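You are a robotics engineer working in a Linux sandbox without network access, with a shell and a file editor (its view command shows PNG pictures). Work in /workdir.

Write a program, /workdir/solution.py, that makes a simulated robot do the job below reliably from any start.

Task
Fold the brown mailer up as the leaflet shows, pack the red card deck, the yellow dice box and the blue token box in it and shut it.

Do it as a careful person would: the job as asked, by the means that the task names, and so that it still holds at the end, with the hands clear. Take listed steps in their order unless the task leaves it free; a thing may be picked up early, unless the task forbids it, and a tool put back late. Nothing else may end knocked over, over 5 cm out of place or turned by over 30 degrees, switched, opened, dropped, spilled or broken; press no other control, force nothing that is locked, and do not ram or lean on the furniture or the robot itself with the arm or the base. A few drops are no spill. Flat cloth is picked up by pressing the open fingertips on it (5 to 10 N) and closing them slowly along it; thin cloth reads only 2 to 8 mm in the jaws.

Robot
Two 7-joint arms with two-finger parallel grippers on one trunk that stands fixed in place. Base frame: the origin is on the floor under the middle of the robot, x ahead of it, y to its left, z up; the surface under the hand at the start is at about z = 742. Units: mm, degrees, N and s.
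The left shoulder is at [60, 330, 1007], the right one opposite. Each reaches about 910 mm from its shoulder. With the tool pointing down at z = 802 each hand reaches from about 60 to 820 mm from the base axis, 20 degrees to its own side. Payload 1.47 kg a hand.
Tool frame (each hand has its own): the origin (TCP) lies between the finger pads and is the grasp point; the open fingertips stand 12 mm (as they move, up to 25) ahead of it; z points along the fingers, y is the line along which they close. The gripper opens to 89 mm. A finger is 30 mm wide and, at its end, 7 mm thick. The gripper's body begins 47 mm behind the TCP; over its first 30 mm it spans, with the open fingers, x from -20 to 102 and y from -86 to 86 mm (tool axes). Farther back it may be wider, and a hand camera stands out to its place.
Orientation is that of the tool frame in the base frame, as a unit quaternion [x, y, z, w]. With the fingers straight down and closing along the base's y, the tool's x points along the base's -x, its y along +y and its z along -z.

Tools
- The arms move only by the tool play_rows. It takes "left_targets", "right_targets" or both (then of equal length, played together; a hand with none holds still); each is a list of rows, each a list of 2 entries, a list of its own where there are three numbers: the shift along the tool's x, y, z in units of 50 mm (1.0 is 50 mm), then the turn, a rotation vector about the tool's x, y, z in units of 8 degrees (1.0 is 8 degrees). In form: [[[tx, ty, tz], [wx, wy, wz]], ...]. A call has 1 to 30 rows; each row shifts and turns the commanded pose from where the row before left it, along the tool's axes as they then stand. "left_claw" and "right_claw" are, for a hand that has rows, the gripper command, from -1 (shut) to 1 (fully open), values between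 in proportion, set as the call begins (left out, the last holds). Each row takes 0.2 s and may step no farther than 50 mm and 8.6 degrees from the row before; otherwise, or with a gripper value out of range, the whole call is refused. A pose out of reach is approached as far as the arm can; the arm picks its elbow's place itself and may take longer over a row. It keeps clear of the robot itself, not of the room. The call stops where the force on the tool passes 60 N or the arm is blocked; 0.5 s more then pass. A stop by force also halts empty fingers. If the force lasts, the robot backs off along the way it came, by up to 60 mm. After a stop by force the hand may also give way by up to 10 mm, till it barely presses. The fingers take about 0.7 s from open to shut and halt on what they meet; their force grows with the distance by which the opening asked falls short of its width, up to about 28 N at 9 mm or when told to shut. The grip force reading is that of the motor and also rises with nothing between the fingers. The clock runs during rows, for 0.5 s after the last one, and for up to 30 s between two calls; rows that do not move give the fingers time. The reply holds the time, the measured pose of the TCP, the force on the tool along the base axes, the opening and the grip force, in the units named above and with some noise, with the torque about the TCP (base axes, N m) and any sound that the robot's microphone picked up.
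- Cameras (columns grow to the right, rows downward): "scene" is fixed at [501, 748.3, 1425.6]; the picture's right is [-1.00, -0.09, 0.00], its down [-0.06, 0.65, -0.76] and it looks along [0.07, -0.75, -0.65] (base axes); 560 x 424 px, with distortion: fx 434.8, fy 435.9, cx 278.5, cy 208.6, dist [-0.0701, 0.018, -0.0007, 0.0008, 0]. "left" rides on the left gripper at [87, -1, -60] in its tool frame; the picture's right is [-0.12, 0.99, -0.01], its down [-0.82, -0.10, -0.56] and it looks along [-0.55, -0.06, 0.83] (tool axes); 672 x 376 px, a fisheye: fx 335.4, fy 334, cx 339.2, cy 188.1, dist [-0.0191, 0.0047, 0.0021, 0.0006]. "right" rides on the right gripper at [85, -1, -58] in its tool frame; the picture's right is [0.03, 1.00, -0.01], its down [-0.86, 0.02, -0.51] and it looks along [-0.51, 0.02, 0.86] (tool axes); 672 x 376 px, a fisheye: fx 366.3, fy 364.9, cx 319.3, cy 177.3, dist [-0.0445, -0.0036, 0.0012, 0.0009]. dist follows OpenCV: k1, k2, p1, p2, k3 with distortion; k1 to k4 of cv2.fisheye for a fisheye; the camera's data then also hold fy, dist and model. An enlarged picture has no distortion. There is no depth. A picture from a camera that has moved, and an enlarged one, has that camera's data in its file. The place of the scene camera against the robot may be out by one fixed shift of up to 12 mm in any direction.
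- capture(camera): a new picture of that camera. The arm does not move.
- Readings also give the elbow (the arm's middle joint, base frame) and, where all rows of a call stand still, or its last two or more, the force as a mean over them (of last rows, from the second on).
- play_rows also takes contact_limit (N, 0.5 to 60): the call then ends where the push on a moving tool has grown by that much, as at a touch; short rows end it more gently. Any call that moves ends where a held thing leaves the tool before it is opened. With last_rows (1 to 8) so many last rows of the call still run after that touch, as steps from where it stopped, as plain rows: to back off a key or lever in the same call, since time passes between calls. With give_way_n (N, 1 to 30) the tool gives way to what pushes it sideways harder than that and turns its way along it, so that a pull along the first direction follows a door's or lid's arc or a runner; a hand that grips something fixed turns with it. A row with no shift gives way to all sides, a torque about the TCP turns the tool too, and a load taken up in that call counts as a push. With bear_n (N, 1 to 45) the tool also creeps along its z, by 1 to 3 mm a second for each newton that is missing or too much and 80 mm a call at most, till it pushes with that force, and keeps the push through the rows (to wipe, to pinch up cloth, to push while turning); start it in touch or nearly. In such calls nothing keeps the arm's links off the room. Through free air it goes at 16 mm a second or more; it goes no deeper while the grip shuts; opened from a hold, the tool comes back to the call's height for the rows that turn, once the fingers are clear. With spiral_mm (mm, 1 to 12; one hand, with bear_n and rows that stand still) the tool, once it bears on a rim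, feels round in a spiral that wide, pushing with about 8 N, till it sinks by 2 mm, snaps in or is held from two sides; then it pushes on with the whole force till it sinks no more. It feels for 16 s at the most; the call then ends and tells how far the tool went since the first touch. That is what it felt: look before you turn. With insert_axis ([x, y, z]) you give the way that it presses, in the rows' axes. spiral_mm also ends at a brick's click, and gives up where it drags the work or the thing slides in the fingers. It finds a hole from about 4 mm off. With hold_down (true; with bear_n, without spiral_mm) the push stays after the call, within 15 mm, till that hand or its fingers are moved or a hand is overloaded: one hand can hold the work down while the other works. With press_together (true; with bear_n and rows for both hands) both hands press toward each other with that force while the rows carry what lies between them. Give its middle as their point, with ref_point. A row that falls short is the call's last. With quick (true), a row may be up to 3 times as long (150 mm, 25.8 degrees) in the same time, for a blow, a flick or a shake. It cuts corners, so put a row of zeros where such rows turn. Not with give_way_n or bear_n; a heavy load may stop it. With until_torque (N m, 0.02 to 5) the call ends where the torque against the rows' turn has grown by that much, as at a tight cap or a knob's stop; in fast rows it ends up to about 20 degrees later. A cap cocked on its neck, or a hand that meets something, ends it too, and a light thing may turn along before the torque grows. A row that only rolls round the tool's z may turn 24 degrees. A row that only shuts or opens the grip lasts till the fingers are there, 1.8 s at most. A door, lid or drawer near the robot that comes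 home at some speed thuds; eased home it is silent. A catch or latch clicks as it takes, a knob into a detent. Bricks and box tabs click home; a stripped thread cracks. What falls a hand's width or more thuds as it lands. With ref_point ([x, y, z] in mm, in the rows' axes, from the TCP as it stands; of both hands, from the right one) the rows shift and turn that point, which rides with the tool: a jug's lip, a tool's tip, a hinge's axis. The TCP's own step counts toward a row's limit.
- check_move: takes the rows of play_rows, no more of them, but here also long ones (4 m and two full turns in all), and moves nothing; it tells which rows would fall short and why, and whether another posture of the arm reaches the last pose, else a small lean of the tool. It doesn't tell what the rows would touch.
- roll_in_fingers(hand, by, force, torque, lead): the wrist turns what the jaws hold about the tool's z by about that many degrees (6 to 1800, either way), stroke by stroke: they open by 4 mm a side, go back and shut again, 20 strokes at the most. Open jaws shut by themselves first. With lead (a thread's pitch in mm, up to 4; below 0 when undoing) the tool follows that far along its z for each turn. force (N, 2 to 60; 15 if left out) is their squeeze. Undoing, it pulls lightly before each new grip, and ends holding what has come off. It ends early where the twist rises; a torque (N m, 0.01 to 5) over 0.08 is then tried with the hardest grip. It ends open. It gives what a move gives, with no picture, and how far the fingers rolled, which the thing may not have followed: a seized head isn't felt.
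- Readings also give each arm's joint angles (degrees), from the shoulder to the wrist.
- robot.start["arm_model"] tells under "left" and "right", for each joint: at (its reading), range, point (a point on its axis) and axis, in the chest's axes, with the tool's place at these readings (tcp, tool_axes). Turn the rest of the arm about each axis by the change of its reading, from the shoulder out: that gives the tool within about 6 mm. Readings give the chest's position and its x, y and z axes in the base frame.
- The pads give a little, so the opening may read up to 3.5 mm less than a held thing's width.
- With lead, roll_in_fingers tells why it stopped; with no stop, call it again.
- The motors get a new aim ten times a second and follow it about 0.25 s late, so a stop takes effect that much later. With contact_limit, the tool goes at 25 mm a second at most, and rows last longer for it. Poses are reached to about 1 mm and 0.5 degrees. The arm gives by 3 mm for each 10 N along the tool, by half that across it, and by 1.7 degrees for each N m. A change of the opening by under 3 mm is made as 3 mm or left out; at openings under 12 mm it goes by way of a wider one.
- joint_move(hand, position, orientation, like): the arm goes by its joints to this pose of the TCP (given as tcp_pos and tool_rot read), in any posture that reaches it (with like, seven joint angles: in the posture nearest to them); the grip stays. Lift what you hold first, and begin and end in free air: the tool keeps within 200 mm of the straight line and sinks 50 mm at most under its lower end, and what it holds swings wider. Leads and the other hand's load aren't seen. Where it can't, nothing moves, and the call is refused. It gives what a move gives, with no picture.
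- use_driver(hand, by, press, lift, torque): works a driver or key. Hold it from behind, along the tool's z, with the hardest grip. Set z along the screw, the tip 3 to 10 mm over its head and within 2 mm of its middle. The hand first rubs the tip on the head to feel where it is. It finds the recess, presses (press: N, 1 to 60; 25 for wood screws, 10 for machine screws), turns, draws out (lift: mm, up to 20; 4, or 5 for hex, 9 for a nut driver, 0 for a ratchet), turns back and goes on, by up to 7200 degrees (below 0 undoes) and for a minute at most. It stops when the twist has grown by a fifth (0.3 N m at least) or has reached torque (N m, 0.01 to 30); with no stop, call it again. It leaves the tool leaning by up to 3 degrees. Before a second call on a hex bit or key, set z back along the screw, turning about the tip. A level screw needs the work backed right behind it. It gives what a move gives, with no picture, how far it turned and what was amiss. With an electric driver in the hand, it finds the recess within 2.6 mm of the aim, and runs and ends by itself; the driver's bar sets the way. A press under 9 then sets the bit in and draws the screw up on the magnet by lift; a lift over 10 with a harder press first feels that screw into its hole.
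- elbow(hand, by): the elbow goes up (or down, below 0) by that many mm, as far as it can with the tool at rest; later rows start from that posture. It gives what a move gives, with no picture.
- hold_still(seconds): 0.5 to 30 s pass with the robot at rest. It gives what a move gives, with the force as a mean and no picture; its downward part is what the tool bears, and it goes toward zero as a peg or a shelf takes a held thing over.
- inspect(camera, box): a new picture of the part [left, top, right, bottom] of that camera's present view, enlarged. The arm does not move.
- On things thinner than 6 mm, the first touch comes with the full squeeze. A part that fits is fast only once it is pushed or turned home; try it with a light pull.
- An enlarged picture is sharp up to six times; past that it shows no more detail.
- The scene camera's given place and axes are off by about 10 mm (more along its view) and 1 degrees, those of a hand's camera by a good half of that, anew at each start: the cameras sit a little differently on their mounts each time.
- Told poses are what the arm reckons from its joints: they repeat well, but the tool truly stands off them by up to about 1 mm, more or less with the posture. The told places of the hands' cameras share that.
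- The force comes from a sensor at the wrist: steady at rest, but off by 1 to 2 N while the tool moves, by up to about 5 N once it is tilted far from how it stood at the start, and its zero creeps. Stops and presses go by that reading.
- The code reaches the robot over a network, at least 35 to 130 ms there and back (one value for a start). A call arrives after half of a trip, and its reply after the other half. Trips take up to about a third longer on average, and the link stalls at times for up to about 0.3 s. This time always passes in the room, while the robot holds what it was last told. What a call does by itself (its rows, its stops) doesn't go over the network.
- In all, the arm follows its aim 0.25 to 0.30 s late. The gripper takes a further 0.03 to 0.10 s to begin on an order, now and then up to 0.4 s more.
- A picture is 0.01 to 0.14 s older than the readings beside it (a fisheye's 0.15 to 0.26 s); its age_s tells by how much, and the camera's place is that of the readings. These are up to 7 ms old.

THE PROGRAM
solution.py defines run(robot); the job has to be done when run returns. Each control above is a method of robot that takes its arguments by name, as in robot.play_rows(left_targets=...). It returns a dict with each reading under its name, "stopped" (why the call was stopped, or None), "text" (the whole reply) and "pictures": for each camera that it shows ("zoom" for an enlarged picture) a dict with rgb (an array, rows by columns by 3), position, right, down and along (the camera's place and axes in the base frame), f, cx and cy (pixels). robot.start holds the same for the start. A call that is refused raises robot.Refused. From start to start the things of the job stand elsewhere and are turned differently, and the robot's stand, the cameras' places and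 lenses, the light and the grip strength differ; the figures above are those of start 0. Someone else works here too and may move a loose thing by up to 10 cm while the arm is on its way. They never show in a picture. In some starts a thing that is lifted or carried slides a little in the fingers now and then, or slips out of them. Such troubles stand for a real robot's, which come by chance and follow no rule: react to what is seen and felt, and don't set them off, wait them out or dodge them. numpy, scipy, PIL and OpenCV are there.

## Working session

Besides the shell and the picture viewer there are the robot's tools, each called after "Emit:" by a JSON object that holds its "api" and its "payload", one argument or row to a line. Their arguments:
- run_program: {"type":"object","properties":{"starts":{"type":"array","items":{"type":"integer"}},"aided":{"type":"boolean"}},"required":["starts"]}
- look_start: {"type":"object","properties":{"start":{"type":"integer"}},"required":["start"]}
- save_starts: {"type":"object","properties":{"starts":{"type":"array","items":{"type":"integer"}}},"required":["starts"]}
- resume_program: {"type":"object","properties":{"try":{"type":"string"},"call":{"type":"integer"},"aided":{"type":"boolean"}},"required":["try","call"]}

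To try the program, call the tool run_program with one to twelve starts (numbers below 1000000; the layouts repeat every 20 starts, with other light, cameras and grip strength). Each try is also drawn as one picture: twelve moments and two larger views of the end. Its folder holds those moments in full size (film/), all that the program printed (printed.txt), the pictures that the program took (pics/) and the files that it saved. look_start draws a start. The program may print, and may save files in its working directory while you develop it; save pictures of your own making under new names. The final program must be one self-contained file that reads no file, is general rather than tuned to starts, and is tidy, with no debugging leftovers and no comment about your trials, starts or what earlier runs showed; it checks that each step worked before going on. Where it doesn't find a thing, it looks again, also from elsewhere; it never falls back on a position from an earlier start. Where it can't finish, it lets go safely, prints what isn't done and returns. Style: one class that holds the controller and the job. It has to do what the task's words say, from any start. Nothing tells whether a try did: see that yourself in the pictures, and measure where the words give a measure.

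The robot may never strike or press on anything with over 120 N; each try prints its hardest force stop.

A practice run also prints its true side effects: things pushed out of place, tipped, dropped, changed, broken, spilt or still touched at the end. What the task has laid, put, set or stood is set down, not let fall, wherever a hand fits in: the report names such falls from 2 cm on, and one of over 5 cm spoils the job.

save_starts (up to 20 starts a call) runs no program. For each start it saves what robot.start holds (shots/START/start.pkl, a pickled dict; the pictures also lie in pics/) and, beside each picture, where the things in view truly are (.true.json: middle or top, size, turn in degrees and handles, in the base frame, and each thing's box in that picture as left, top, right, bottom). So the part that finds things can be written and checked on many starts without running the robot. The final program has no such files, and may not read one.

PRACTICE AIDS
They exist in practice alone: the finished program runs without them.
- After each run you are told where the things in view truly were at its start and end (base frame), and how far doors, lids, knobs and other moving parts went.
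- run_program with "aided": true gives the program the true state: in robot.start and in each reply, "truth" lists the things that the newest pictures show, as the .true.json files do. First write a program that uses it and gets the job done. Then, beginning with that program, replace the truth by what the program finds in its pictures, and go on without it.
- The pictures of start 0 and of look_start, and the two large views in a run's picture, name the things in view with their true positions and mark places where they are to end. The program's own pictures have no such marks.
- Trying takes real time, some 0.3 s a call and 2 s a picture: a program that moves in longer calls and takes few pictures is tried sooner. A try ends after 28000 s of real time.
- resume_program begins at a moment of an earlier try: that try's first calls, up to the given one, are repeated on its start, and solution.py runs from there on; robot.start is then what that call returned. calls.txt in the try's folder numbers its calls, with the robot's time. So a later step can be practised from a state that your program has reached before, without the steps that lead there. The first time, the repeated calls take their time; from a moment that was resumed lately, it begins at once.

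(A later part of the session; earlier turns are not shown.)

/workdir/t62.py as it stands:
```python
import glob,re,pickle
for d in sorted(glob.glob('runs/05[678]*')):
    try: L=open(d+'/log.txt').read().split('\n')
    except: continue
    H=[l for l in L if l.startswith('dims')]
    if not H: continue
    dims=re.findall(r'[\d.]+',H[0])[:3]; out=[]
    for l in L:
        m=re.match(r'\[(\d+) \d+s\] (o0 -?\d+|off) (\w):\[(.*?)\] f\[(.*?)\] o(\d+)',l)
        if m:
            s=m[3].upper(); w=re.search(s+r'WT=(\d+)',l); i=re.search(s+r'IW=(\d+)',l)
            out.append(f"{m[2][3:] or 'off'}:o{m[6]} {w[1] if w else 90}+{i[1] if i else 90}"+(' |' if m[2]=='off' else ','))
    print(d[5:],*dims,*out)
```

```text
truly, parts that move: brown mailer left inner wall turns from 90 (shut) to 0 (open) degrees: 0 at the start, 0 to 109 on the way, 93.8 at the end; brown mailer left wall top turns from 90 (shut) to 0 (open) degrees: 0 at the start, 0 to 98.3 on the way, 85.7 at the end; brown mailer left outer wall turns from 90 (shut) to 0 (open) degrees: 0 at the start, -0.4 to 90.4 on the way, 89.6 at the end; brown mailer right inner wall turns from 90 (shut) to 0 (open) degrees: 0 at the start, 0 to 108.9 on the way, 91.8 at the end; brown mailer right wall top turns from 90 (shut) to 0 (open) degrees: 0 at the start, -0.2 to 99.1 on the way, 87.6 at the end; brown mailer right front ear turns from 90 (shut) to 0 (open) degrees: -0 at the start, -78.9 to 156.3 on the way, 89.5 at the end; brown mailer right outer wall turns from 90 (shut) to 0 (open) degrees: 0 at the start, 0 to 90.4 on the way, 89.6 at the end; brown mailer left back ear turns from 90 (shut) to 0 (open) degrees: 0 at the start, -65.2 to 147.8 on the way, 89.6 at the end
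cpu 35

start 20: the program ran to its end; ended at 833 s after 570 calls; force stops 1, the hardest at 84 N; side effects: none; picture: runs/061_start20/film.png
truly, at the start (base frame, mm): brown mailer middle [495.0, 3.0, 743.0], turned -50.0 degrees; red card deck middle [476.0, 301.0, 750.0], turned -136.0 degrees; brown mailer inside top [498.0, 5.0, 745.0], turned -50.0 degrees; yellow dice box middle [572.0, -310.0, 750.0], turned -157.0 degrees; blue token box middle [754.0, -122.0, 749.0], turned -141.0 degrees; brown mailer right front ear middle [499.0, -153.0, 743.0], turned to -0.0 degrees (shut 90.0, open 0.0); brown mailer left outer wall middle [408.0, 108.0, 743.0], turned to -0.0 degrees (shut 90.0, open 0.0); brown mailer left back ear middle [490.0, 158.0, 743.0], turned to 0.0 degrees (shut 90.0, open 0.0); brown mailer left wall top middle [383.0, 138.0, 743.0], turned to 0.0 degrees (shut 90.0, open 0.0); brown mailer left inner wall middle [358.0, 168.0, 743.0], turned to 0.0 degrees (shut 90.0, open 0.0); brown mailer front wall middle [420.0, -59.0, 743.0], turned to 0.0 degrees (shut 90.0, open 0.0); brown mailer left front ear middle [343.0, 37.0, 743.0], turned to -0.0 degrees (shut 90.0, open 0.0); brown mailer back wall middle [569.0, 64.0, 743.0], turned to -0.0 degrees (shut 90.0, open 0.0); brown mailer left lid wing middle [569.0, 213.0, 743.0], turned to 0.0 degrees (shut 90.0, open 0.0); brown mailer right outer wall middle [581.0, -102.0, 743.0], turned to -0.0 degrees (shut 90.0, open 0.0); brown mailer right wall top middle [606.0, -133.0, 743.0], turned to 0.0 degrees (shut 90.0, open 0.0)
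truly, at the end (base frame, mm): brown mailer right wall top middle [489.0, -97.0, 816.0], turned to 88.2 degrees (shut 90.0, open 0.0); brown mailer left wall top middle [485.0, 96.0, 816.0], turned to 85.0 degrees (shut 90.0, open 0.0); brown mailer right lid wing middle [489.0, -87.0, 789.0], turned to 94.0 degrees (shut 90.0, open 0.0); brown mailer left lid wing middle [485.0, 86.0, 789.0], turned to 93.7 degrees (shut 90.0, open 0.0); brown mailer right outer wall middle [489.0, -100.0, 780.0], turned to 89.6 degrees (shut 90.0, open 0.0); brown mailer left outer wall middle [485.0, 99.0, 780.0], turned to 89.6 degrees (shut 90.0, open 0.0); brown mailer right inner wall middle [489.0, -93.0, 780.0], turned to 91.2 degrees (shut 90.0, open 0.0); brown mailer left inner wall middle [485.0, 92.0, 780.0], turned to 94.4 degrees (shut 90.0, open 0.0); brown mailer lid middle [487.0, 0.0, 816.0], turned to 88.3 degrees (shut 90.0, open 0.0); brown mailer tuck flap middle [429.0, -2.0, 784.0], turned to 91.4 degrees (shut 90.0, open 0.0); brown mailer front wall middle [426.0, -2.0, 779.0], turned to 89.3 degrees (shut 90.0, open 0.0); brown mailer back wall middle [547.0, 1.0, 779.0], turned to 91.0 degrees (shut 90.0, open 0.0); energy drink can middle [524.0, -484.0, 803.0], turned 140.0 degrees
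truly, parts that move: brown mailer right front ear turns from 90 (shut) to 0 (open) degrees: -0 at the start, -78.9 to 155.3 on the way, 89.5 at the end; brown mailer left outer wall turns from 90 (shut) to 0 (open) degrees: -0 at the start, -0.1 to 90.3 on the way, 89.6 at the end; brown mailer left back ear turns from 90 (shut) to 0 (open) degrees: 0 at the start, -35 to 146.4 on the way, 90.1 at the end; brown mailer left wall top turns from 90 (shut) to 0 (open) degrees: 0 at the start, 0 to 98.4 on the way, 85 at the end; brown mailer left inner wall turns from 90 (shut) to 0 (open) degrees: 0 at the start, 0 to 109.4 on the way, 94.4 at the end; brown mailer front wall turns from 90 (shut) to 0 (open) degrees: 0 at the start, 0 to 161.9 on the way, 89.3 at the end; brown mailer left front ear turns from 90 (shut) to 0 (open) degrees: -0 at the start, -78.9 to 154.1 on the way, 89.5 at the end; brown mailer back wall turns from 90 (shut) to 0 (open) degrees: -0 at the start, -0 to 151.2 on the way, 91 at the end
cpu 35

start 21: the program ran to its end; ended at 714 s after 476 calls; force stops 1, the hardest at 60 N; side effects: none; picture: runs/061_start21/film.png
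truly, at the start (base frame, mm): brown mailer middle [529.0, -87.0, 732.0], turned -93.0 degrees; red card deck middle [639.0, 283.0, 739.0], turned 34.0 degrees; brown mailer inside top [533.0, -88.0, 733.0], turned -93.0 degrees; yellow dice box middle [715.0, -290.0, 738.0], turned -2.0 degrees; blue token box middle [616.0, -442.0, 738.0], turned -3.0 degrees; brown mailer left front ear middle [446.0, 36.0, 732.0], turned to -0.0 degrees (shut 90.0, open 0.0); brown mailer right inner wall middle [517.0, -300.0, 732.0], turned to 0.0 degrees (shut 90.0, open 0.0); brown mailer left inner wall middle [541.0, 125.0, 732.0], turned to 0.0 degrees (shut 90.0, open 0.0); brown mailer left wall top middle [539.0, 86.0, 732.0], turned to 0.0 degrees (shut 90.0, open 0.0); brown mailer right wall top middle [519.0, -261.0, 732.0], turned to 0.0 degrees (shut 90.0, open 0.0); brown mailer left outer wall middle [536.0, 46.0, 732.0], turned to -0.0 degrees (shut 90.0, open 0.0); brown mailer right front ear middle [433.0, -200.0, 732.0], turned to -0.0 degrees (shut 90.0, open 0.0); brown mailer right outer wall middle [521.0, -221.0, 732.0], turned to -0.0 degrees (shut 90.0, open 0.0); brown mailer left back ear middle [625.0, 26.0, 732.0], turned to 0.0 degrees (shut 90.0, open 0.0); brown mailer front wall middle [439.0, -82.0, 732.0], turned to -0.0 degrees (shut 90.0, open 0.0); brown mailer right back ear middle [612.0, -210.0, 732.0], turned to 0.0 degrees (shut 90.0, open 0.0)
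truly, at the end (base frame, mm): brown mailer left wall top middle [501.0, 21.0, 805.0], turned to 85.8 degrees (shut 90.0, open 0.0); brown mailer right wall top middle [509.0, -167.0, 805.0], turned to 86.6 degrees (shut 90.0, open 0.0); brown mailer left lid wing middle [502.0, 12.0, 779.0], turned to 93.4 degrees (shut 90.0, open 0.0); brown mailer right lid wing middle [509.0, -156.0, 779.0], turned to 94.8 degrees (shut 90.0, open 0.0); brown mailer left outer wall middle [501.0, 25.0, 769.0], turned to 89.6 degrees (shut 90.0, open 0.0); brown mailer right outer wall middle [509.0, -170.0, 769.0], turned to 89.6 degrees (shut 90.0, open 0.0); brown mailer left inner wall middle [501.0, 18.0, 769.0], turned to 93.6 degrees (shut 90.0, open 0.0); brown mailer right inner wall middle [509.0, -163.0, 769.0], turned to 92.9 degrees (shut 90.0, open 0.0); brown mailer lid middle [505.0, -73.0, 806.0], turned to 88.0 degrees (shut 90.0, open 0.0); brown mailer tuck flap middle [453.0, -75.0, 774.0], turned to 91.7 degrees (shut 90.0, open 0.0); brown mailer front wall middle [451.0, -75.0, 768.0], turned to 89.3 degrees (shut 90.0, open 0.0); brown mailer back wall middle [559.0, -70.0, 769.0], turned to 91.0 degrees (shut 90.0, open 0.0)
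truly, parts that move: brown mailer left front ear turns from 90 (shut) to 0 (open) degrees: -0 at the start, -72.4 to 152.9 on the way, 89.5 at the end; brown mailer right inner wall turns from 90 (shut) to 0 (open) degrees: 0 at the start, 0 to 109.8 on the way, 92.9 at the end; brown mailer left inner wall turns from 90 (shut) to 0 (open) degrees: 0 at the start, 0 to 109.1 on the way, 93.6 at the end; brown mailer left wall top turns from 90 (shut) to 0 (open) degrees: 0 at the start, 0 to 98.4 on the way, 85.8 at the end; brown mailer right wall top turns from 90 (shut) to 0 (open) degrees: 0 at the start, -0.2 to 97.6 on the way, 86.6 at the end; brown mailer left outer wall turns from 90 (shut) to 0 (open) degrees: -0 at the start, -0 to 90.3 on the way, 89.6 at the end; brown mailer right front ear turns from 90 (shut) to 0 (open) degrees: -0 at the start, -72.4 to 153.5 on the way, 89.5 at the end; brown mailer right outer wall turns from 90 (shut) to 0 (open) degrees: -0 at the start, -0 to 90.3 on the way, 89.6 at the end
cpu 26

start 23: the program ran to its end; ended at 847 s after 572 calls; force stops 0; side effects: none; picture: runs/061_start23/film.png
truly, at the start (base frame, mm): brown mailer middle [553.0, -158.0, 743.0], turned -100.0 degrees; red card deck middle [626.0, -414.0, 749.0], turned 124.0 degrees; brown mailer inside top [557.0, -159.0, 745.0], turned -100.0 degrees; yellow dice box middle [468.0, -482.0, 750.0], turned -12.0 degrees; blue token box middle [826.0, 52.0, 750.0], turned -38.0 degrees; energy drink can middle [411.0, -677.0, 803.0], turned 9.0 degrees; brown mailer left front ear middle [485.0, -29.0, 743.0], turned to -0.0 degrees (shut 90.0, open 0.0); brown mailer left wall top middle [582.0, 6.0, 743.0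], turned to 0.0 degrees (shut 90.0, open 0.0); brown mailer left outer wall middle [576.0, -32.0, 743.0], turned to -0.0 degrees (shut 90.0, open 0.0); brown mailer right inner wall middle [516.0, -359.0, 743.0], turned to 0.0 degrees (shut 90.0, open 0.0); brown mailer left inner wall middle [589.0, 43.0, 743.0], turned to 0.0 degrees (shut 90.0, open 0.0); paperback middle [564.0, -708.0, 831.0], turned -108.0 degrees; brown mailer right wall top middle [523.0, -322.0, 743.0], turned to 0.0 degrees (shut 90.0, open 0.0); brown mailer front wall middle [464.0, -142.0, 743.0], turned to 0.0 degrees (shut 90.0, open 0.0); brown mailer left back ear middle [661.0, -61.0, 743.0], turned to 0.0 degrees (shut 90.0, open 0.0); brown mailer right outer wall middle [530.0, -284.0, 743.0], turned to -0.0 degrees (shut 90.0, open 0.0)
truly, at the end (base frame, mm): brown mailer right wall top middle [545.0, -161.0, 813.0], turned to 86.1 degrees (shut 90.0, open 0.0); brown mailer left wall top middle [543.0, 20.0, 812.0], turned to 91.2 degrees (shut 90.0, open 0.0); brown mailer right lid wing middle [545.0, -151.0, 787.0], turned to 94.8 degrees (shut 90.0, open 0.0); brown mailer left lid wing middle [543.0, 10.0, 787.0], turned to 93.7 degrees (shut 90.0, open 0.0); brown mailer right outer wall middle [545.0, -164.0, 778.0], turned to 89.6 degrees (shut 90.0, open 0.0); brown mailer left outer wall middle [543.0, 23.0, 778.0], turned to 89.6 degrees (shut 90.0, open 0.0); brown mailer right inner wall middle [545.0, -157.0, 779.0], turned to 93.3 degrees (shut 90.0, open 0.0); brown mailer left inner wall middle [543.0, 16.0, 778.0], turned to 88.2 degrees (shut 90.0, open 0.0); brown mailer lid middle [544.0, -70.0, 813.0], turned to 88.2 degrees (shut 90.0, open 0.0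); brown mailer tuck flap middle [490.0, -71.0, 782.0], turned to 91.4 degrees (shut 90.0, open 0.0); brown mailer front wall middle [487.0, -71.0, 777.0], turned to 89.2 degrees (shut 90.0, open 0.0); brown mailer back wall middle [600.0, -70.0, 778.0], turned to 91.1 degrees (shut 90.0, open 0.0)
truly, parts that move: brown mailer left front ear turns from 90 (shut) to 0 (open) degrees: -0 at the start, -78.9 to 155.2 on the way, 89.5 at the end; brown mailer left wall top turns from 90 (shut) to 0 (open) degrees: 0 at the start, 0 to 99 on the way, 91.2 at the end; brown mailer left outer wall turns from 90 (shut) to 0 (open) degrees: -0 at the start, -0.4 to 90.4 on the way, 89.6 at the end; brown mailer right inner wall turns from 90 (shut) to 0 (open) degrees: 0 at the start, 0 to 109.4 on the way, 93.3 at the end; brown mailer left inner wall turns from 90 (shut) to 0 (open) degrees: 0 at the start, 0 to 108.9 on the way, 88.2 at the end; brown mailer right wall top turns from 90 (shut) to 0 (open) degrees: 0 at the start, -0.2 to 98.2 on the way, 86.1 at the end; brown mailer front wall turns from 90 (shut) to 0 (open) degrees: 0 at the start, 0 to 161.8 on the way, 89.2 at the end; brown mailer left back ear turns from 90 (shut) to 0 (open) degrees: 0 at the start, -75.7 to 146.4 on the way, 89.5 at the end
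cpu 37

start 24: the program ran to its end; ended at 739 s after 490 calls; force stops 0; side effects: none; picture: runs/061_start24/film.png
truly, at the start (base frame, mm): brown mailer middle [586.0, 144.0, 743.0], turned -89.0 degrees; red card deck middle [473.0, -226.0, 750.0], turned 118.0 degrees; brown mailer inside top [591.0, 144.0, 745.0], turned -89.0 degrees; yellow dice box middle [685.0, -250.0, 750.0], turned -68.0 degrees; blue token box middle [714.0, 395.0, 750.0], turned -130.0 degrees; brown mailer right front ear middle [494.0, 27.0, 743.0], turned to -0.0 degrees (shut 90.0, open 0.0); brown mailer left front ear middle [490.0, 256.0, 743.0], turned to -0.0 degrees (shut 90.0, open 0.0); brown mailer right inner wall middle [590.0, -56.0, 743.0], turned to 0.0 degrees (shut 90.0, open 0.0); brown mailer right wall top middle [590.0, -19.0, 743.0], turned to 0.0 degrees (shut 90.0, open 0.0); brown mailer front wall middle [491.0, 142.0, 743.0], turned to 0.0 degrees (shut 90.0, open 0.0); brown mailer right outer wall middle [589.0, 18.0, 743.0], turned to -0.0 degrees (shut 90.0, open 0.0); brown mailer left outer wall middle [584.0, 269.0, 743.0], turned to -0.0 degrees (shut 90.0, open 0.0); brown mailer left wall top middle [583.0, 307.0, 743.0], turned to 0.0 degrees (shut 90.0, open 0.0); brown mailer left inner wall middle [582.0, 344.0, 743.0], turned to 0.0 degrees (shut 90.0, open 0.0); energy drink can middle [457.0, -413.0, 803.0], turned -53.0 degrees; brown mailer right back ear middle [683.0, 31.0, 743.0], turned to 0.0 degrees (shut 90.0, open 0.0)
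truly, at the end (base frame, mm): brown mailer right wall top middle [490.0, 19.0, 812.0], turned to 90.6 degrees (shut 90.0, open 0.0); brown mailer left wall top middle [490.0, 195.0, 812.0], turned to 88.4 degrees (shut 90.0, open 0.0); brown mailer right lid wing middle [491.0, 30.0, 787.0], turned to 94.8 degrees (shut 90.0, open 0.0); brown mailer left lid wing middle [490.0, 185.0, 787.0], turned to 94.5 degrees (shut 90.0, open 0.0); brown mailer right outer wall middle [490.0, 16.0, 778.0], turned to 89.6 degrees (shut 90.0, open 0.0); brown mailer left outer wall middle [490.0, 198.0, 778.0], turned to 89.6 degrees (shut 90.0, open 0.0); brown mailer right inner wall middle [490.0, 23.0, 778.0], turned to 88.8 degrees (shut 90.0, open 0.0); brown mailer left inner wall middle [490.0, 191.0, 778.0], turned to 91.0 degrees (shut 90.0, open 0.0); brown mailer lid middle [490.0, 107.0, 813.0], turned to 88.4 degrees (shut 90.0, open 0.0); brown mailer tuck flap middle [431.0, 107.0, 782.0], turned to 91.3 degrees (shut 90.0, open 0.0); brown mailer front wall middle [428.0, 107.0, 777.0], turned to 89.3 degrees (shut 90.0, open 0.0); brown mailer back wall middle [551.0, 107.0, 778.0], turned to 91.1 degrees (shut 90.0, open 0.0); energy drink can middle [457.0, -413.0, 803.0], turned -53.0 degrees
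truly, parts that move: brown mailer right front ear turns from 90 (shut) to 0 (open) degrees: -0 at the start, -78.9 to 154.9 on the way, 89.5 at the end; brown mailer left front ear turns from 90 (shut) to 0 (open) degrees: -0 at the start, -78.9 to 154.8 on the way, 89.5 at the end; brown mailer right inner wall turns from 90 (shut) to 0 (open) degrees: 0 at the start, 0 to 109.4 on the way, 88.8 at the end; brown mailer right wall top turns from 90 (shut) to 0 (open) degrees: 0 at the start, -0.2 to 98.5 on the way, 90.6 at the end; brown mailer front wall turns from 90 (shut) to 0 (open) degrees: 0 at the start, 0 to 161.8 on the way, 89.3 at the end; brown mailer right outer wall turns from 90 (shut) to 0 (open) degrees: -0 at the start, -0 to 90.4 on the way, 89.6 at the end; brown mailer left outer wall turns from 90 (shut) to 0 (open) degrees: -0 at the start, -0 to 90.4 on the way, 89.6 at the end; brown mailer left wall top turns from 90 (shut) to 0 (open) degrees: 0 at the start, 0 to 99.4 on the way, 88.4 at the end
cpu 32

start 25: the program ran to its end; ended at 742 s after 496 calls; force stops 0; side effects: none; picture: runs/061_start25/film.png
truly, at the start (base frame, mm): brown mailer middle [556.0, 121.0, 748.0], turned -131.0 degrees; red card deck middle [696.0, 382.0, 755.0], turned 149.0 degrees; brown mailer inside top [560.0, 118.0, 750.0], turned -131.0 degrees; yellow dice box middle [654.0, -205.0, 755.0], turned 172.0 degrees; blue token box middle [506.0, -250.0, 755.0], turned -125.0 degrees; brown mailer right inner wall middle [418.0, -40.0, 748.0], turned to 0.0 degrees (shut 90.0, open 0.0); brown mailer right wall top middle [441.0, -13.0, 748.0], turned to 0.0 degrees (shut 90.0, open 0.0); brown mailer right back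 ear middle [540.0, -40.0, 748.0], turned to 0.0 degrees (shut 90.0, open 0.0); brown mailer right outer wall middle [464.0, 14.0, 748.0], turned to -0.0 degrees (shut 90.0, open 0.0); brown mailer front wall middle [486.0, 182.0, 748.0], turned to 0.0 degrees (shut 90.0, open 0.0); brown mailer right lid wing middle [618.0, -92.0, 748.0], turned to 0.0 degrees (shut 90.0, open 0.0); brown mailer right front ear middle [400.0, 81.0, 748.0], turned to -0.0 degrees (shut 90.0, open 0.0); brown mailer left front ear middle [573.0, 281.0, 748.0], turned to -0.0 degrees (shut 90.0, open 0.0); canister middle [562.0, -474.0, 829.0], turned -120.0 degrees; brown mailer left outer wall middle [649.0, 227.0, 748.0], turned to -0.0 degrees (shut 90.0, open 0.0); brown mailer back wall middle [628.0, 59.0, 748.0], turned to -0.0 degrees (shut 90.0, open 0.0)
truly, at the end (base frame, mm): brown mailer left wall top middle [486.0, 216.0, 814.0], turned to 89.0 degrees (shut 90.0, open 0.0); brown mailer right wall top middle [489.0, 6.0, 814.0], turned to 86.1 degrees (shut 90.0, open 0.0); brown mailer left lid wing middle [486.0, 206.0, 791.0], turned to 94.8 degrees (shut 90.0, open 0.0); brown mailer right lid wing middle [490.0, 16.0, 791.0], turned to 94.6 degrees (shut 90.0, open 0.0); brown mailer left outer wall middle [486.0, 220.0, 781.0], turned to 89.6 degrees (shut 90.0, open 0.0); brown mailer right outer wall middle [489.0, 3.0, 781.0], turned to 89.6 degrees (shut 90.0, open 0.0); brown mailer left inner wall middle [486.0, 213.0, 782.0], turned to 90.4 degrees (shut 90.0, open 0.0); brown mailer right inner wall middle [489.0, 10.0, 782.0], turned to 93.3 degrees (shut 90.0, open 0.0); brown mailer lid middle [488.0, 111.0, 815.0], turned to 88.0 degrees (shut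 90.0, open 0.0); brown mailer tuck flap middle [429.0, 110.0, 786.0], turned to 91.6 degrees (shut 90.0, open 0.0); brown mailer front wall middle [426.0, 110.0, 781.0], turned to 89.2 degrees (shut 90.0, open 0.0); brown mailer back wall middle [548.0, 112.0, 781.0], turned to 91.2 degrees (shut 90.0, open 0.0)
truly, parts that move: brown mailer right inner wall turns from 90 (shut) to 0 (open) degrees: 0 at the start, 0 to 109.4 on the way, 93.3 at the end; brown mailer right wall top turns from 90 (shut) to 0 (open) degrees: 0 at the start, -0.2 to 98.5 on the way, 86.1 at the end; brown mailer right back ear turns from 90 (shut) to 0 (open) degrees: 0 at the start, -77.7 to 151.9 on the way, 89.5 at the end; brown mailer right outer wall turns from 90 (shut) to 0 (open) degrees: -0 at the start, -0 to 90.4 on the way, 89.6 at the end; brown mailer front wall turns from 90 (shut) to 0 (open) degrees: 0 at the start, 0 to 161.3 on the way, 89.2 at the end; brown mailer right lid wing turns from 90 (shut) to 0 (open) degrees: 0 at the start, -4.6 to 161.4 on the way, 94.6 at the end; brown mailer right front ear turns from 90 (shut) to 0 (open) degrees: -0 at the start, -78.9 to 154.4 on the way, 89.5 at the end; brown mailer left front ear turns from 90 (shut) to 0 (open) degrees: -0 at the start, -78.9 to 155.4 on the way, 89.5 at the end
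cpu 28

start 26: the program ran to its end; ended at 833 s after 568 calls; force stops 0; side effects: none; picture: runs/061_start26/film.png
truly, at the start (base frame, mm): brown mailer middle [466.0, -199.0, 747.0], turned -112.0 degrees; red card deck middle [525.0, -533.0, 753.0], turned -69.0 degrees; brown mailer inside top [470.0, -201.0, 748.0], turned -112.0 degrees; yellow dice box middle [788.0, 15.0, 753.0], turned 160.0 degrees; blue token box middle [556.0, -422.0, 753.0], turned -21.0 degrees; brown mailer right inner wall middle [388.0, -391.0, 747.0], turned to 0.0 degrees (shut 90.0, open 0.0); brown mailer right wall top middle [402.0, -357.0, 747.0], turned to 0.0 degrees (shut 90.0, open 0.0); brown mailer left front ear middle [423.0, -50.0, 747.0], turned to -0.0 degrees (shut 90.0, open 0.0); brown mailer right back ear middle [508.0, -348.0, 747.0], turned to 0.0 degrees (shut 90.0, open 0.0); brown mailer left inner wall middle [543.0, -7.0, 747.0], turned to 0.0 degrees (shut 90.0, open 0.0); brown mailer left wall top middle [529.0, -41.0, 747.0], turned to 0.0 degrees (shut 90.0, open 0.0); brown mailer left outer wall middle [515.0, -76.0, 747.0], turned to 0.0 degrees (shut 90.0, open 0.0); brown mailer right outer wall middle [416.0, -322.0, 747.0], turned to 0.0 degrees (shut 90.0, open 0.0); brown mailer right lid wing middle [600.0, -374.0, 747.0], turned to 0.0 degrees (shut 90.0, open 0.0); brown mailer left back ear middle [599.0, -121.0, 747.0], turned to 0.0 degrees (shut 90.0, open 0.0); brown mailer right front ear middle [332.0, -278.0, 747.0], turned to -0.0 degrees (shut 90.0, open 0.0)
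truly, at the end (base frame, mm): brown mailer right wall top middle [507.0, -166.0, 815.0], turned to 90.3 degrees (shut 90.0, open 0.0); brown mailer left wall top middle [509.0, 25.0, 815.0], turned to 87.6 degrees (shut 90.0, open 0.0); brown mailer right lid wing middle [508.0, -158.0, 790.0], turned to 90.7 degrees (shut 90.0, open 0.0); brown mailer left lid wing middle [509.0, 14.0, 790.0], turned to 95.2 degrees (shut 90.0, open 0.0); brown mailer right outer wall middle [507.0, -169.0, 781.0], turned to 89.6 degrees (shut 90.0, open 0.0); brown mailer left outer wall middle [509.0, 28.0, 781.0], turned to 89.6 degrees (shut 90.0, open 0.0); brown mailer left inner wall middle [509.0, 21.0, 782.0], turned to 91.8 degrees (shut 90.0, open 0.0); brown mailer right inner wall middle [508.0, -162.0, 781.0], turned to 89.1 degrees (shut 90.0, open 0.0); brown mailer lid middle [508.0, -71.0, 816.0], turned to 88.3 degrees (shut 90.0, open 0.0); brown mailer tuck flap middle [449.0, -70.0, 785.0], turned to 91.3 degrees (shut 90.0, open 0.0); brown mailer front wall middle [446.0, -70.0, 781.0], turned to 89.2 degrees (shut 90.0, open 0.0); brown mailer back wall middle [569.0, -71.0, 781.0], turned to 91.1 degrees (shut 90.0, open 0.0)
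truly, parts that move: brown mailer right inner wall turns from 90 (shut) to 0 (open) degrees: 0 at the start, 0 to 109.3 on the way, 89.1 at the end; brown mailer right wall top turns from 90 (shut) to 0 (open) degrees: 0 at the start, -0.2 to 98.3 on the way, 90.3 at the end; brown mailer left front ear turns from 90 (shut) to 0 (open) degrees: -0 at the start, -78.9 to 156.2 on the way, 89.5 at the end; brown mailer right back ear turns from 90 (shut) to 0 (open) degrees: 0 at the start, -78.2 to 152.1 on the way, 89.6 at the end; brown mailer left inner wall turns from 90 (shut) to 0 (open) degrees: 0 at the start, 0 to 110.2 on the way, 91.8 at the end; brown mailer left wall top turns from 90 (shut) to 0 (open) degrees: 0 at the start, 0 to 98.3 on the way, 87.6 at the end; brown mailer left outer wall turns from 90 (shut) to 0 (open) degrees: 0 at the start, 0 to 90.4 on the way, 89.6 at the end; brown mailer right outer wall turns from 90 (shut) to 0 (open) degrees: 0 at the start, 0 to 90.4 on the way, 89.6 at the end
cpu 33

start 27: the program ran to its end; ended at 752 s after 520 calls; force stops 0; side effects: none; picture: runs/061_start27/film.png
truly, at the start (base frame, mm): brown mailer middle [551.0, 101.0, 741.0], turned -66.0 degrees; red card deck middle [607.0, -235.0, 748.0], turned 20.0 degrees; brown mailer inside top [555.0, 103.0, 743.0], turned -66.0 degrees; yellow dice box middle [624.0, 408.0, 748.0], turned 63.0 degrees; blue token box middle [774.0, -74.0, 748.0], turned 161.0 degrees; brown mailer right front ear middle [513.0, -45.0, 741.0], turned to -0.0 degrees (shut 90.0, open 0.0); brown mailer left front ear middle [418.0, 171.0, 741.0], turned to -0.0 degrees (shut 90.0, open 0.0); brown mailer left wall top middle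 [485.0, 248.0, 741.0], turned to 0.0 degrees (shut 90.0, open 0.0); brown mailer left inner wall middle [471.0, 280.0, 741.0], turned to 0.0 degrees (shut 90.0, open 0.0); brown mailer left outer wall middle [500.0, 216.0, 741.0], turned to 0.0 degrees (shut 90.0, open 0.0); brown mailer right wall top middle [616.0, -47.0, 741.0], turned to 0.0 degrees (shut 90.0, open 0.0); brown mailer right inner wall middle [630.0, -79.0, 741.0], turned to 0.0 degrees (shut 90.0, open 0.0); brown mailer right outer wall middle [602.0, -14.0, 741.0], turned to 0.0 degrees (shut 90.0, open 0.0); brown mailer front wall middle [464.0, 62.0, 741.0], turned to 0.0 degrees (shut 90.0, open 0.0); brown mailer left back ear middle [588.0, 246.0, 741.0], turned to 0.0 degrees (shut 90.0, open 0.0); brown mailer right back ear middle [684.0, 31.0, 741.0], turned to 0.0 degrees (shut 90.0, open 0.0)
truly, at the end (base frame, mm): brown mailer left wall top middle [493.0, 192.0, 806.0], turned to 84.9 degrees (shut 90.0, open 0.0); brown mailer right wall top middle [494.0, 12.0, 806.0], turned to 86.0 degrees (shut 90.0, open 0.0); brown mailer left lid wing middle [494.0, 182.0, 783.0], turned to 94.2 degrees (shut 90.0, open 0.0); brown mailer right lid wing middle [494.0, 22.0, 783.0], turned to 95.7 degrees (shut 90.0, open 0.0); brown mailer left outer wall middle [493.0, 196.0, 774.0], turned to 89.6 degrees (shut 90.0, open 0.0); brown mailer right outer wall middle [494.0, 8.0, 774.0], turned to 89.6 degrees (shut 90.0, open 0.0); brown mailer left inner wall middle [493.0, 189.0, 775.0], turned to 94.4 degrees (shut 90.0, open 0.0); brown mailer right inner wall middle [494.0, 15.0, 775.0], turned to 93.4 degrees (shut 90.0, open 0.0); brown mailer lid middle [494.0, 102.0, 806.0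], turned to 88.3 degrees (shut 90.0, open 0.0); brown mailer tuck flap middle [434.0, 102.0, 778.0], turned to 91.3 degrees (shut 90.0, open 0.0); brown mailer front wall middle [431.0, 102.0, 773.0], turned to 89.2 degrees (shut 90.0, open 0.0); brown mailer back wall middle [556.0, 102.0, 774.0], turned to 91.2 degrees (shut 90.0, open 0.0)
truly, parts that move: brown mailer right front ear turns from 90 (shut) to 0 (open) degrees: -0 at the start, -78.9 to 155.2 on the way, 89.5 at the end; brown mailer left front ear turns from 90 (shut) to 0 (open) degrees: -0 at the start, -78.9 to 154.5 on the way, 89.5 at the end; brown mailer left wall top turns from 90 (shut) to 0 (open) degrees: 0 at the start, 0 to 98.5 on the way, 84.9 at the end; brown mailer left inner wall turns from 90 (shut) to 0 (open) degrees: 0 at the start, 0 to 109.4 on the way, 94.4 at the end; brown mailer left outer wall turns from 90 (shut) to 0 (open) degrees: 0 at the start, 0 to 90.4 on the way, 89.6 at the end; brown mailer right wall top turns from 90 (shut) to 0 (open) degrees: 0 at the start, -0.2 to 98.5 on the way, 86 at the end; brown mailer right inner wall turns from 90 (shut) to 0 (open) degrees: 0 at the start, 0 to 109.5 on the way, 93.4 at the end; brown mailer right outer wall turns from 90 (shut) to 0 (open) degrees: 0 at the start, 0 to 90.4 on the way, 89.6 at the end
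cpu 30
```

```bash
cd /workdir && python3 sm.py 061 150 | cut -c1-160 | head -90
```

```text
##### runs/061_start14
5 [235 387s] squared r:[ 56.3 -114.9 133.9] f[ 0.2 -0.5 -0.8] o3 LBE=86 L=-3 RIW=109 RLW=-5 RWT=69 M=[-0.1 -0.5 2.1] -0 t0
5 [244 397s] astride r:[ -4.1 -74.6 51.1] f[0.3 0.2 0.3] o72 LBE=86 L=-8 RIW=108 RWT=69 M=[2.1 0.7 2.1] 0 t0
5 [248 401s] b154 r:[ -4.7 -84.2 20.9] f[-0.1 0.4 0.3] o38 LBE=86 RIW=108 RWT=69 M=[2.1 0.7 2.1] 0 t0
5 [269 430s] squared r:[ 55.7 -114.4 133.6] f[ 0. -0.3 -1.1] o3 BW=92 LBE=86 L=-5 RBE=88 RIW=66 RLW=-5 ROW=51 RWT=47 M=[-0.2 1. 1.1] -0 t0
5 [278 441s] astride r:[ -4.4 -73.2 51.3] f[0.2 0.2 0.2] o71 LBE=86 L=-8 RIW=69 ROW=82 RWT=48 M=[1.8 0.5 1.1] 0 t0
5 [282 447s] b154 r:[ -4.6 -82.5 19.9] f[0.1 0.6 0.3] o38 LBE=86 RIW=84 ROW=88 RWT=71 M=[1.8 0.5 1.1] 0 t0
last [547 810s] LOOK 1.00 [486.5 93.4 1.8] err[-0.5 -0.6 -0.2] TF=87(92) LLW=90(94) RWT=90(84) RIW=90(95) RLW=90(95) | slides 0 drags 1
##### runs/061_start16
5 [251 405s] b154 l:[-5.2 82.8 21.2] f[ 0.2 -0.6 0.8] o39 BW=88 LIW=77 LOW=88 LWT=77 M=[-0.1 0.2 1.9] -0 t0
5 [275 441s] squared l:[ 60.8 115.1 141.1] f[ 0.9 -0.8 0.3] o3 LIW=109 LLW=-5 LWT=69 L=-3 M=[-0. 0.1 1.9] 0 t0
5 [284 451s] astride l:[-5.3 73.3 52.8] f[ 0.1 -0.8 0.3] o74 LIW=109 LWT=69 L=-8 M=[0.2 0.9 1.9] -0 t0
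5 [288 455s] b154 l:[-5. 83.5 20.6] f[ 0.4 -0.5 0.8] o38 LIW=109 LWT=69 M=[0.2 0.9 1.9] -0 t0
6 [350 543s] o0 15 r:[ -6.7 -102.2 30.5] f[-2.3 15.5 0.6] o17 LIW=95 LWT=84 RIW=98 RWT=75 M=[ -0.3 -12.2 5.9] -1 t2
6 [355 549s] b154 r:[ -4.8 -82.6 20.1] f[ 0.1 -0.1 0. ] o38 LIW=95 LWT=84 RIW=99 RWT=74 M=[ 0.7 -1.2 2.9] 0 t1
last [559 827s] LOOK 1.00 [489.7 -68.8 -0.2] err[-0.3 1.2 -0.2] L=86(89) LWT=90(84) LIW=90(95) LLW=90(94) RLW=90(94) | slides 2 drags 1
##### runs/061_start19
1  # 41 ['stopped in row 5 (left hand): the force on the tool passed its limit at 60 N (the readings are from ']
last [563 854s] LOOK 1.00 [516.2 -68.9 -0.3] err[-0.8 1.1 -0.3] LWT=90(86) LIW=90(94) LLW=90(95) | slides 6 drags 1
##### runs/061_start20
1  # 85 ['stopped in row 3 (left hand): the force on the tool passed its limit at 84 N (the readings are from ']
1  raise RuntimeError(f"a move fell short ({self.now['stopped'] or 'out of reach'})")
1 RuntimeError: a move fell short (stopped in row 3 (left hand): the force on the tool passed its limit at 84 N (the readings are from after the stop); 
1 [85 122s] RETRY l:[-20.2 233.2 -5.2] f[-4. 2.2 2.5] o0 r:[ -44.8 -166.9 8.1] f[0.2 0.5 1.4] o0 M=[-24.9 19.2 1.5] -30 t0
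2  raise RuntimeError(f"a move fell short ({self.now['stopped'] or 'out of reach'})")
2 RuntimeError: a move fell short (stopped in row 5 (right hand): the held thing left the tool; the commanded pose is now the measured one)
2 [143 206s] RETRY l:[287.6 109.9 77.6] f[-0.1 -0.1 0.1] o0 r:[-60.6 -57.1 92.2] f[0.2 0.5 0.2] o0 LFE=-43 RFE=-43 M=[-1. -4.5 1.5] 1 t0
2 [168 236s] pinched r:[-61. -44. 49.8] f[0.1 0.2 0.2] o3 LFE=-43 RFE=-43 M=[-0.1 0.6 1.5] -0 t0
last [570 832s] LOOK 1.00 [486.8 0. 1.3] err[-0.2 0. 0.3] LWT=90(85) LIW=90(94) LLW=90(94) RLW=90(94) | slides 3 drags 1
##### runs/061_start21
1  # 62 ['stopped (right hand): the force on the tool passed its limit at 60 N (the readings are from after th']
last [476 714s] LOOK 1.00 [504.3 -72.3 2.2] err[-0.7 0.7 0.2] L=91(88) LWT=90(86) LIW=90(94) LLW=90(93) RWT=90(87) RIW=90(93) RLW=90(95) | slides 0 drags 1
##### runs/061_start23
8 [374 567s] caught r:[-0.1 -0.3 72.5] f[ 0.3 -0.3 -1.2] o56 LIW=88 L=-2 RIW=93 RWT=86 M=[-1.5 0.1 1.8] -0 t0
8 [381 573s] caught r:[ 2. 0.4 68.8] f[ 0.5 -0.3 -1.4] o56 LIW=88 L=-2 RIW=93 RWT=86 M=[-1.6 0.2 1.8] -0 t0
8 [388 578s] caught r:[ 0.3 -0.2 65.3] f[ 0.3 -0. -1.2] o56 LIW=88 L=-2 RIW=93 RWT=86 M=[-1.3 0.1 1.8] -0 t0
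8 [407 607s] grasp r:[ 100.8 -342.8 2.3] f[ 0.2 -0.2 -0.2] o57 L=-2 RIW=93 RWT=86 M=[-0.9 0.3 1.8] -0 t0
last [572 847s] LOOK 1.00 [544. -70.6 1. ] err[-0. -0.6 0. ] LLW=90(94) RWT=90(86) RIW=90(93) RLW=90(95) | slides 4 drags 1
##### runs/061_start24
last [490 738s] LOOK 1.00 [489.6 107.6 -0.1] err[-0.4 0.6 -0.1] LLW=90(94) RLW=90(95) | slides 1 drags 1
##### runs/061_start25
last [496 741s] LOOK 1.00 [487.7 111.3 0.9] err[-0.3 0.3 -0.1] LLW=90(95) RWT=90(86) RIW=90(93) RLW=90(95) | slides 0 drags 1
##### runs/061_start26
6 [349 538s] b154 r:[ -4.6 -85.5 20.3] f[0.1 0.2 1.5] o36 LIW=92 LWT=88 RIW=84 ROW=88 RWT=70 M=[ 1.7 -0.5 1.7] 0 t0
last [568 832s] LOOK 0.99 [506.6 -70. -0.5] err[-1.4 1. -0.5] LLW=90(95) | slides 4 drags 1
##### runs/061_start27
last [520 752s] LOOK 1.00 [494. 101.9 0.2] err[-0. -0.1 0.2] LWT=90(85) LIW=90(94) LLW=90(94) RWT=90(86) RIW=90(93) RLW=90(96) | slides 3 drags 1
```

```bash
cd /workdir; sed -i 's#runs/05\[678\]\*#runs/061*#' t62.py && python3 t62.py | grep "start14\|start16\|start26"; ./lg 061_start14 5 6 | grep "o0 \|off\|seated\|o22" | grep -v "^\[... ...s\] \(85\|down\)" | sed 's/ LBE=..//' | cut -c1-130; ./lg 061_start20 1 2 | grep -A3 dragged | cut -c1-200 | head -5; grep dims runs/061_start20/log.txt
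```

```text
061_start14 195.9 108.5 72.8 -3:o20 82+86, 6:o10 69+110, off:o30 69+110 | -3:o9 69+111, off:o30 51+64 | -3:o9 69+111, off:o30 74+105 | -3:o20 83+85, 6:o18 77+94, 11:o11 69+110, 15:o11 69+110, off:o30 76+103 |
061_start16 197.4 117.8 74.9 -3:o22 90+77, 6:o20 84+84, 11:o19 80+90, 15:o18 77+94, -3:o17 75+96, 6:o14 72+103, 11:o11 70+109, 15:o10 69+110, off:o30 69+110 | -3:o9 70+110, off:o30 75+104 | -3:o22 86+80, 6:o20 81+88, 11:o18 77+93, 15:o17 75+98, -3:o10 69+110, off:o30 76+103 |
061_start26 197.4 124.2 68.4 -3:o22 90+76, 6:o19 79+90, 11:o16 74+99, 15:o10 70+110, off:o30 76+103 | -3:o22 90+77, 6:o21 84+83, 11:o19 80+90, 15:o18 76+94, -3:o9 71+109, off:o30 76+103 |
[214 356s] o22 -8 r:[-5.1 -88.7 24.5] f[0.2 2.6 -2.6] o24 RIW=75 M=[0.5 -2.3 4.1] -0 t1
[215 358s] o0 -3 r:[-5.1 -91.3 26.6] f[-0.1 4.3 -1.9] o20 LOW=2 RIW=86 RWT=82 M=[0.5 -3.3 4.1] -0 t2
[216 360s] o0 6 r:[-6.2 -98.8 27.4] f[-0.7 8.4 -1. ] o10 RIW=110 RWT=69 M=[-0.5 -5.3 4.1] -1 t2
[219 364s] off r:[-4.9 -94.7 95.7] f[-0.1 0.3 0.6] o30 L=-8 RIW=110 RWT=69 M=[0.5 -0.3 2.1] -0 t0
[223 370s] seated r:[-1.4 -90.4 77.1] f[-3.9 -4.3 15.2] o0 L=-8 RIW=110 RWT=69 M=[0.5 0.7 1.1] -0 t0
[225 375s] seated r:[-1.3 -90. 76.8] f[-10.8 -12.9 34.7] o0 L=-8 RIW=110 RWT=69 M=[0.5 0.7 1.1] -0 t0
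[249 403s] o22 -8 r:[-3.7 -90.8 26. ] f[0.1 0.4 0.4] o22 RIW=108 RWT=69 M=[2.1 0.7 2.1] 0 t0
[250 404s] o0 -3 r:[-4.9 -94.8 26.6] f[-0.1 2.5 0.3] o9 RIW=111 RWT=69 M=[2.1 -0.3 2.1] 0 t0
[253 408s] off r:[-4.5 -95.4 96.8] f[-0.1 0.4 0. ] o30 L=-8 RBE=87 RIW=64 ROW=52 RWT=51 M=[2.1 0.7 2.1] 0 t0
[257 414s] seated r:[-1.3 -91.1 75.2] f[-2.4 -3.5 13.9] o0 L=-8 RIW=65 ROW=51 RWT=54 M=[2.1 0.7 1.1] 0 t0
[259 418s] seated r:[-1. -88.6 74.5] f[-7.2 -8.8 33.6] o0 L=-8 RBE=110 RFE=109 RIW=72 ROW=54 RWT=47 M=[2.1 0.7 1.1] 0 t0
[283 448s] o22 -8 r:[-4.3 -89.1 25.9] f[-0.3 1.3 -0.8] o22 RIW=94 RWT=73 M=[1.8 -0.5 2.1] 0 t1
[284 450s] o0 -3 r:[-4.4 -94.6 25.9] f[-0.4 2.3 0. ] o9 RIW=111 RWT=69 M=[1.8 -0.5 3.1] 0 t1
[287 453s] off r:[-5.1 -94.4 95.9] f[0.1 0.4 0.2] o30 L=-8 RIW=105 RWT=74 M=[1.8 0.5 1.1] 0 t0
[291 459s] seated r:[-1.4 -90.5 75.8] f[-3.6 -3.8 15. ] o0 L=-8 RIW=95 RWT=85 M=[1.8 0.5 1.1] 0 t0
[84 121s] dragged l:[-41.7 208.2 -17.6] f[-49.1 -0.3 4.5] o0 r:[-47.9 -158.5 -0.4] f[2.4 -0.4 4.3] o0 M=[-40.3 24.1 1.5] -25 t0
 # 85 ['stopped in row 3 (left hand): the force on the tool passed its limit at 84 N (the readings are from ']
})
 raise RuntimeError(f"a move fell short ({self.now['stopped'] or 'out of reach'})")
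dims [200.  121.3  72.7 741.5] [372.   11.8]
```

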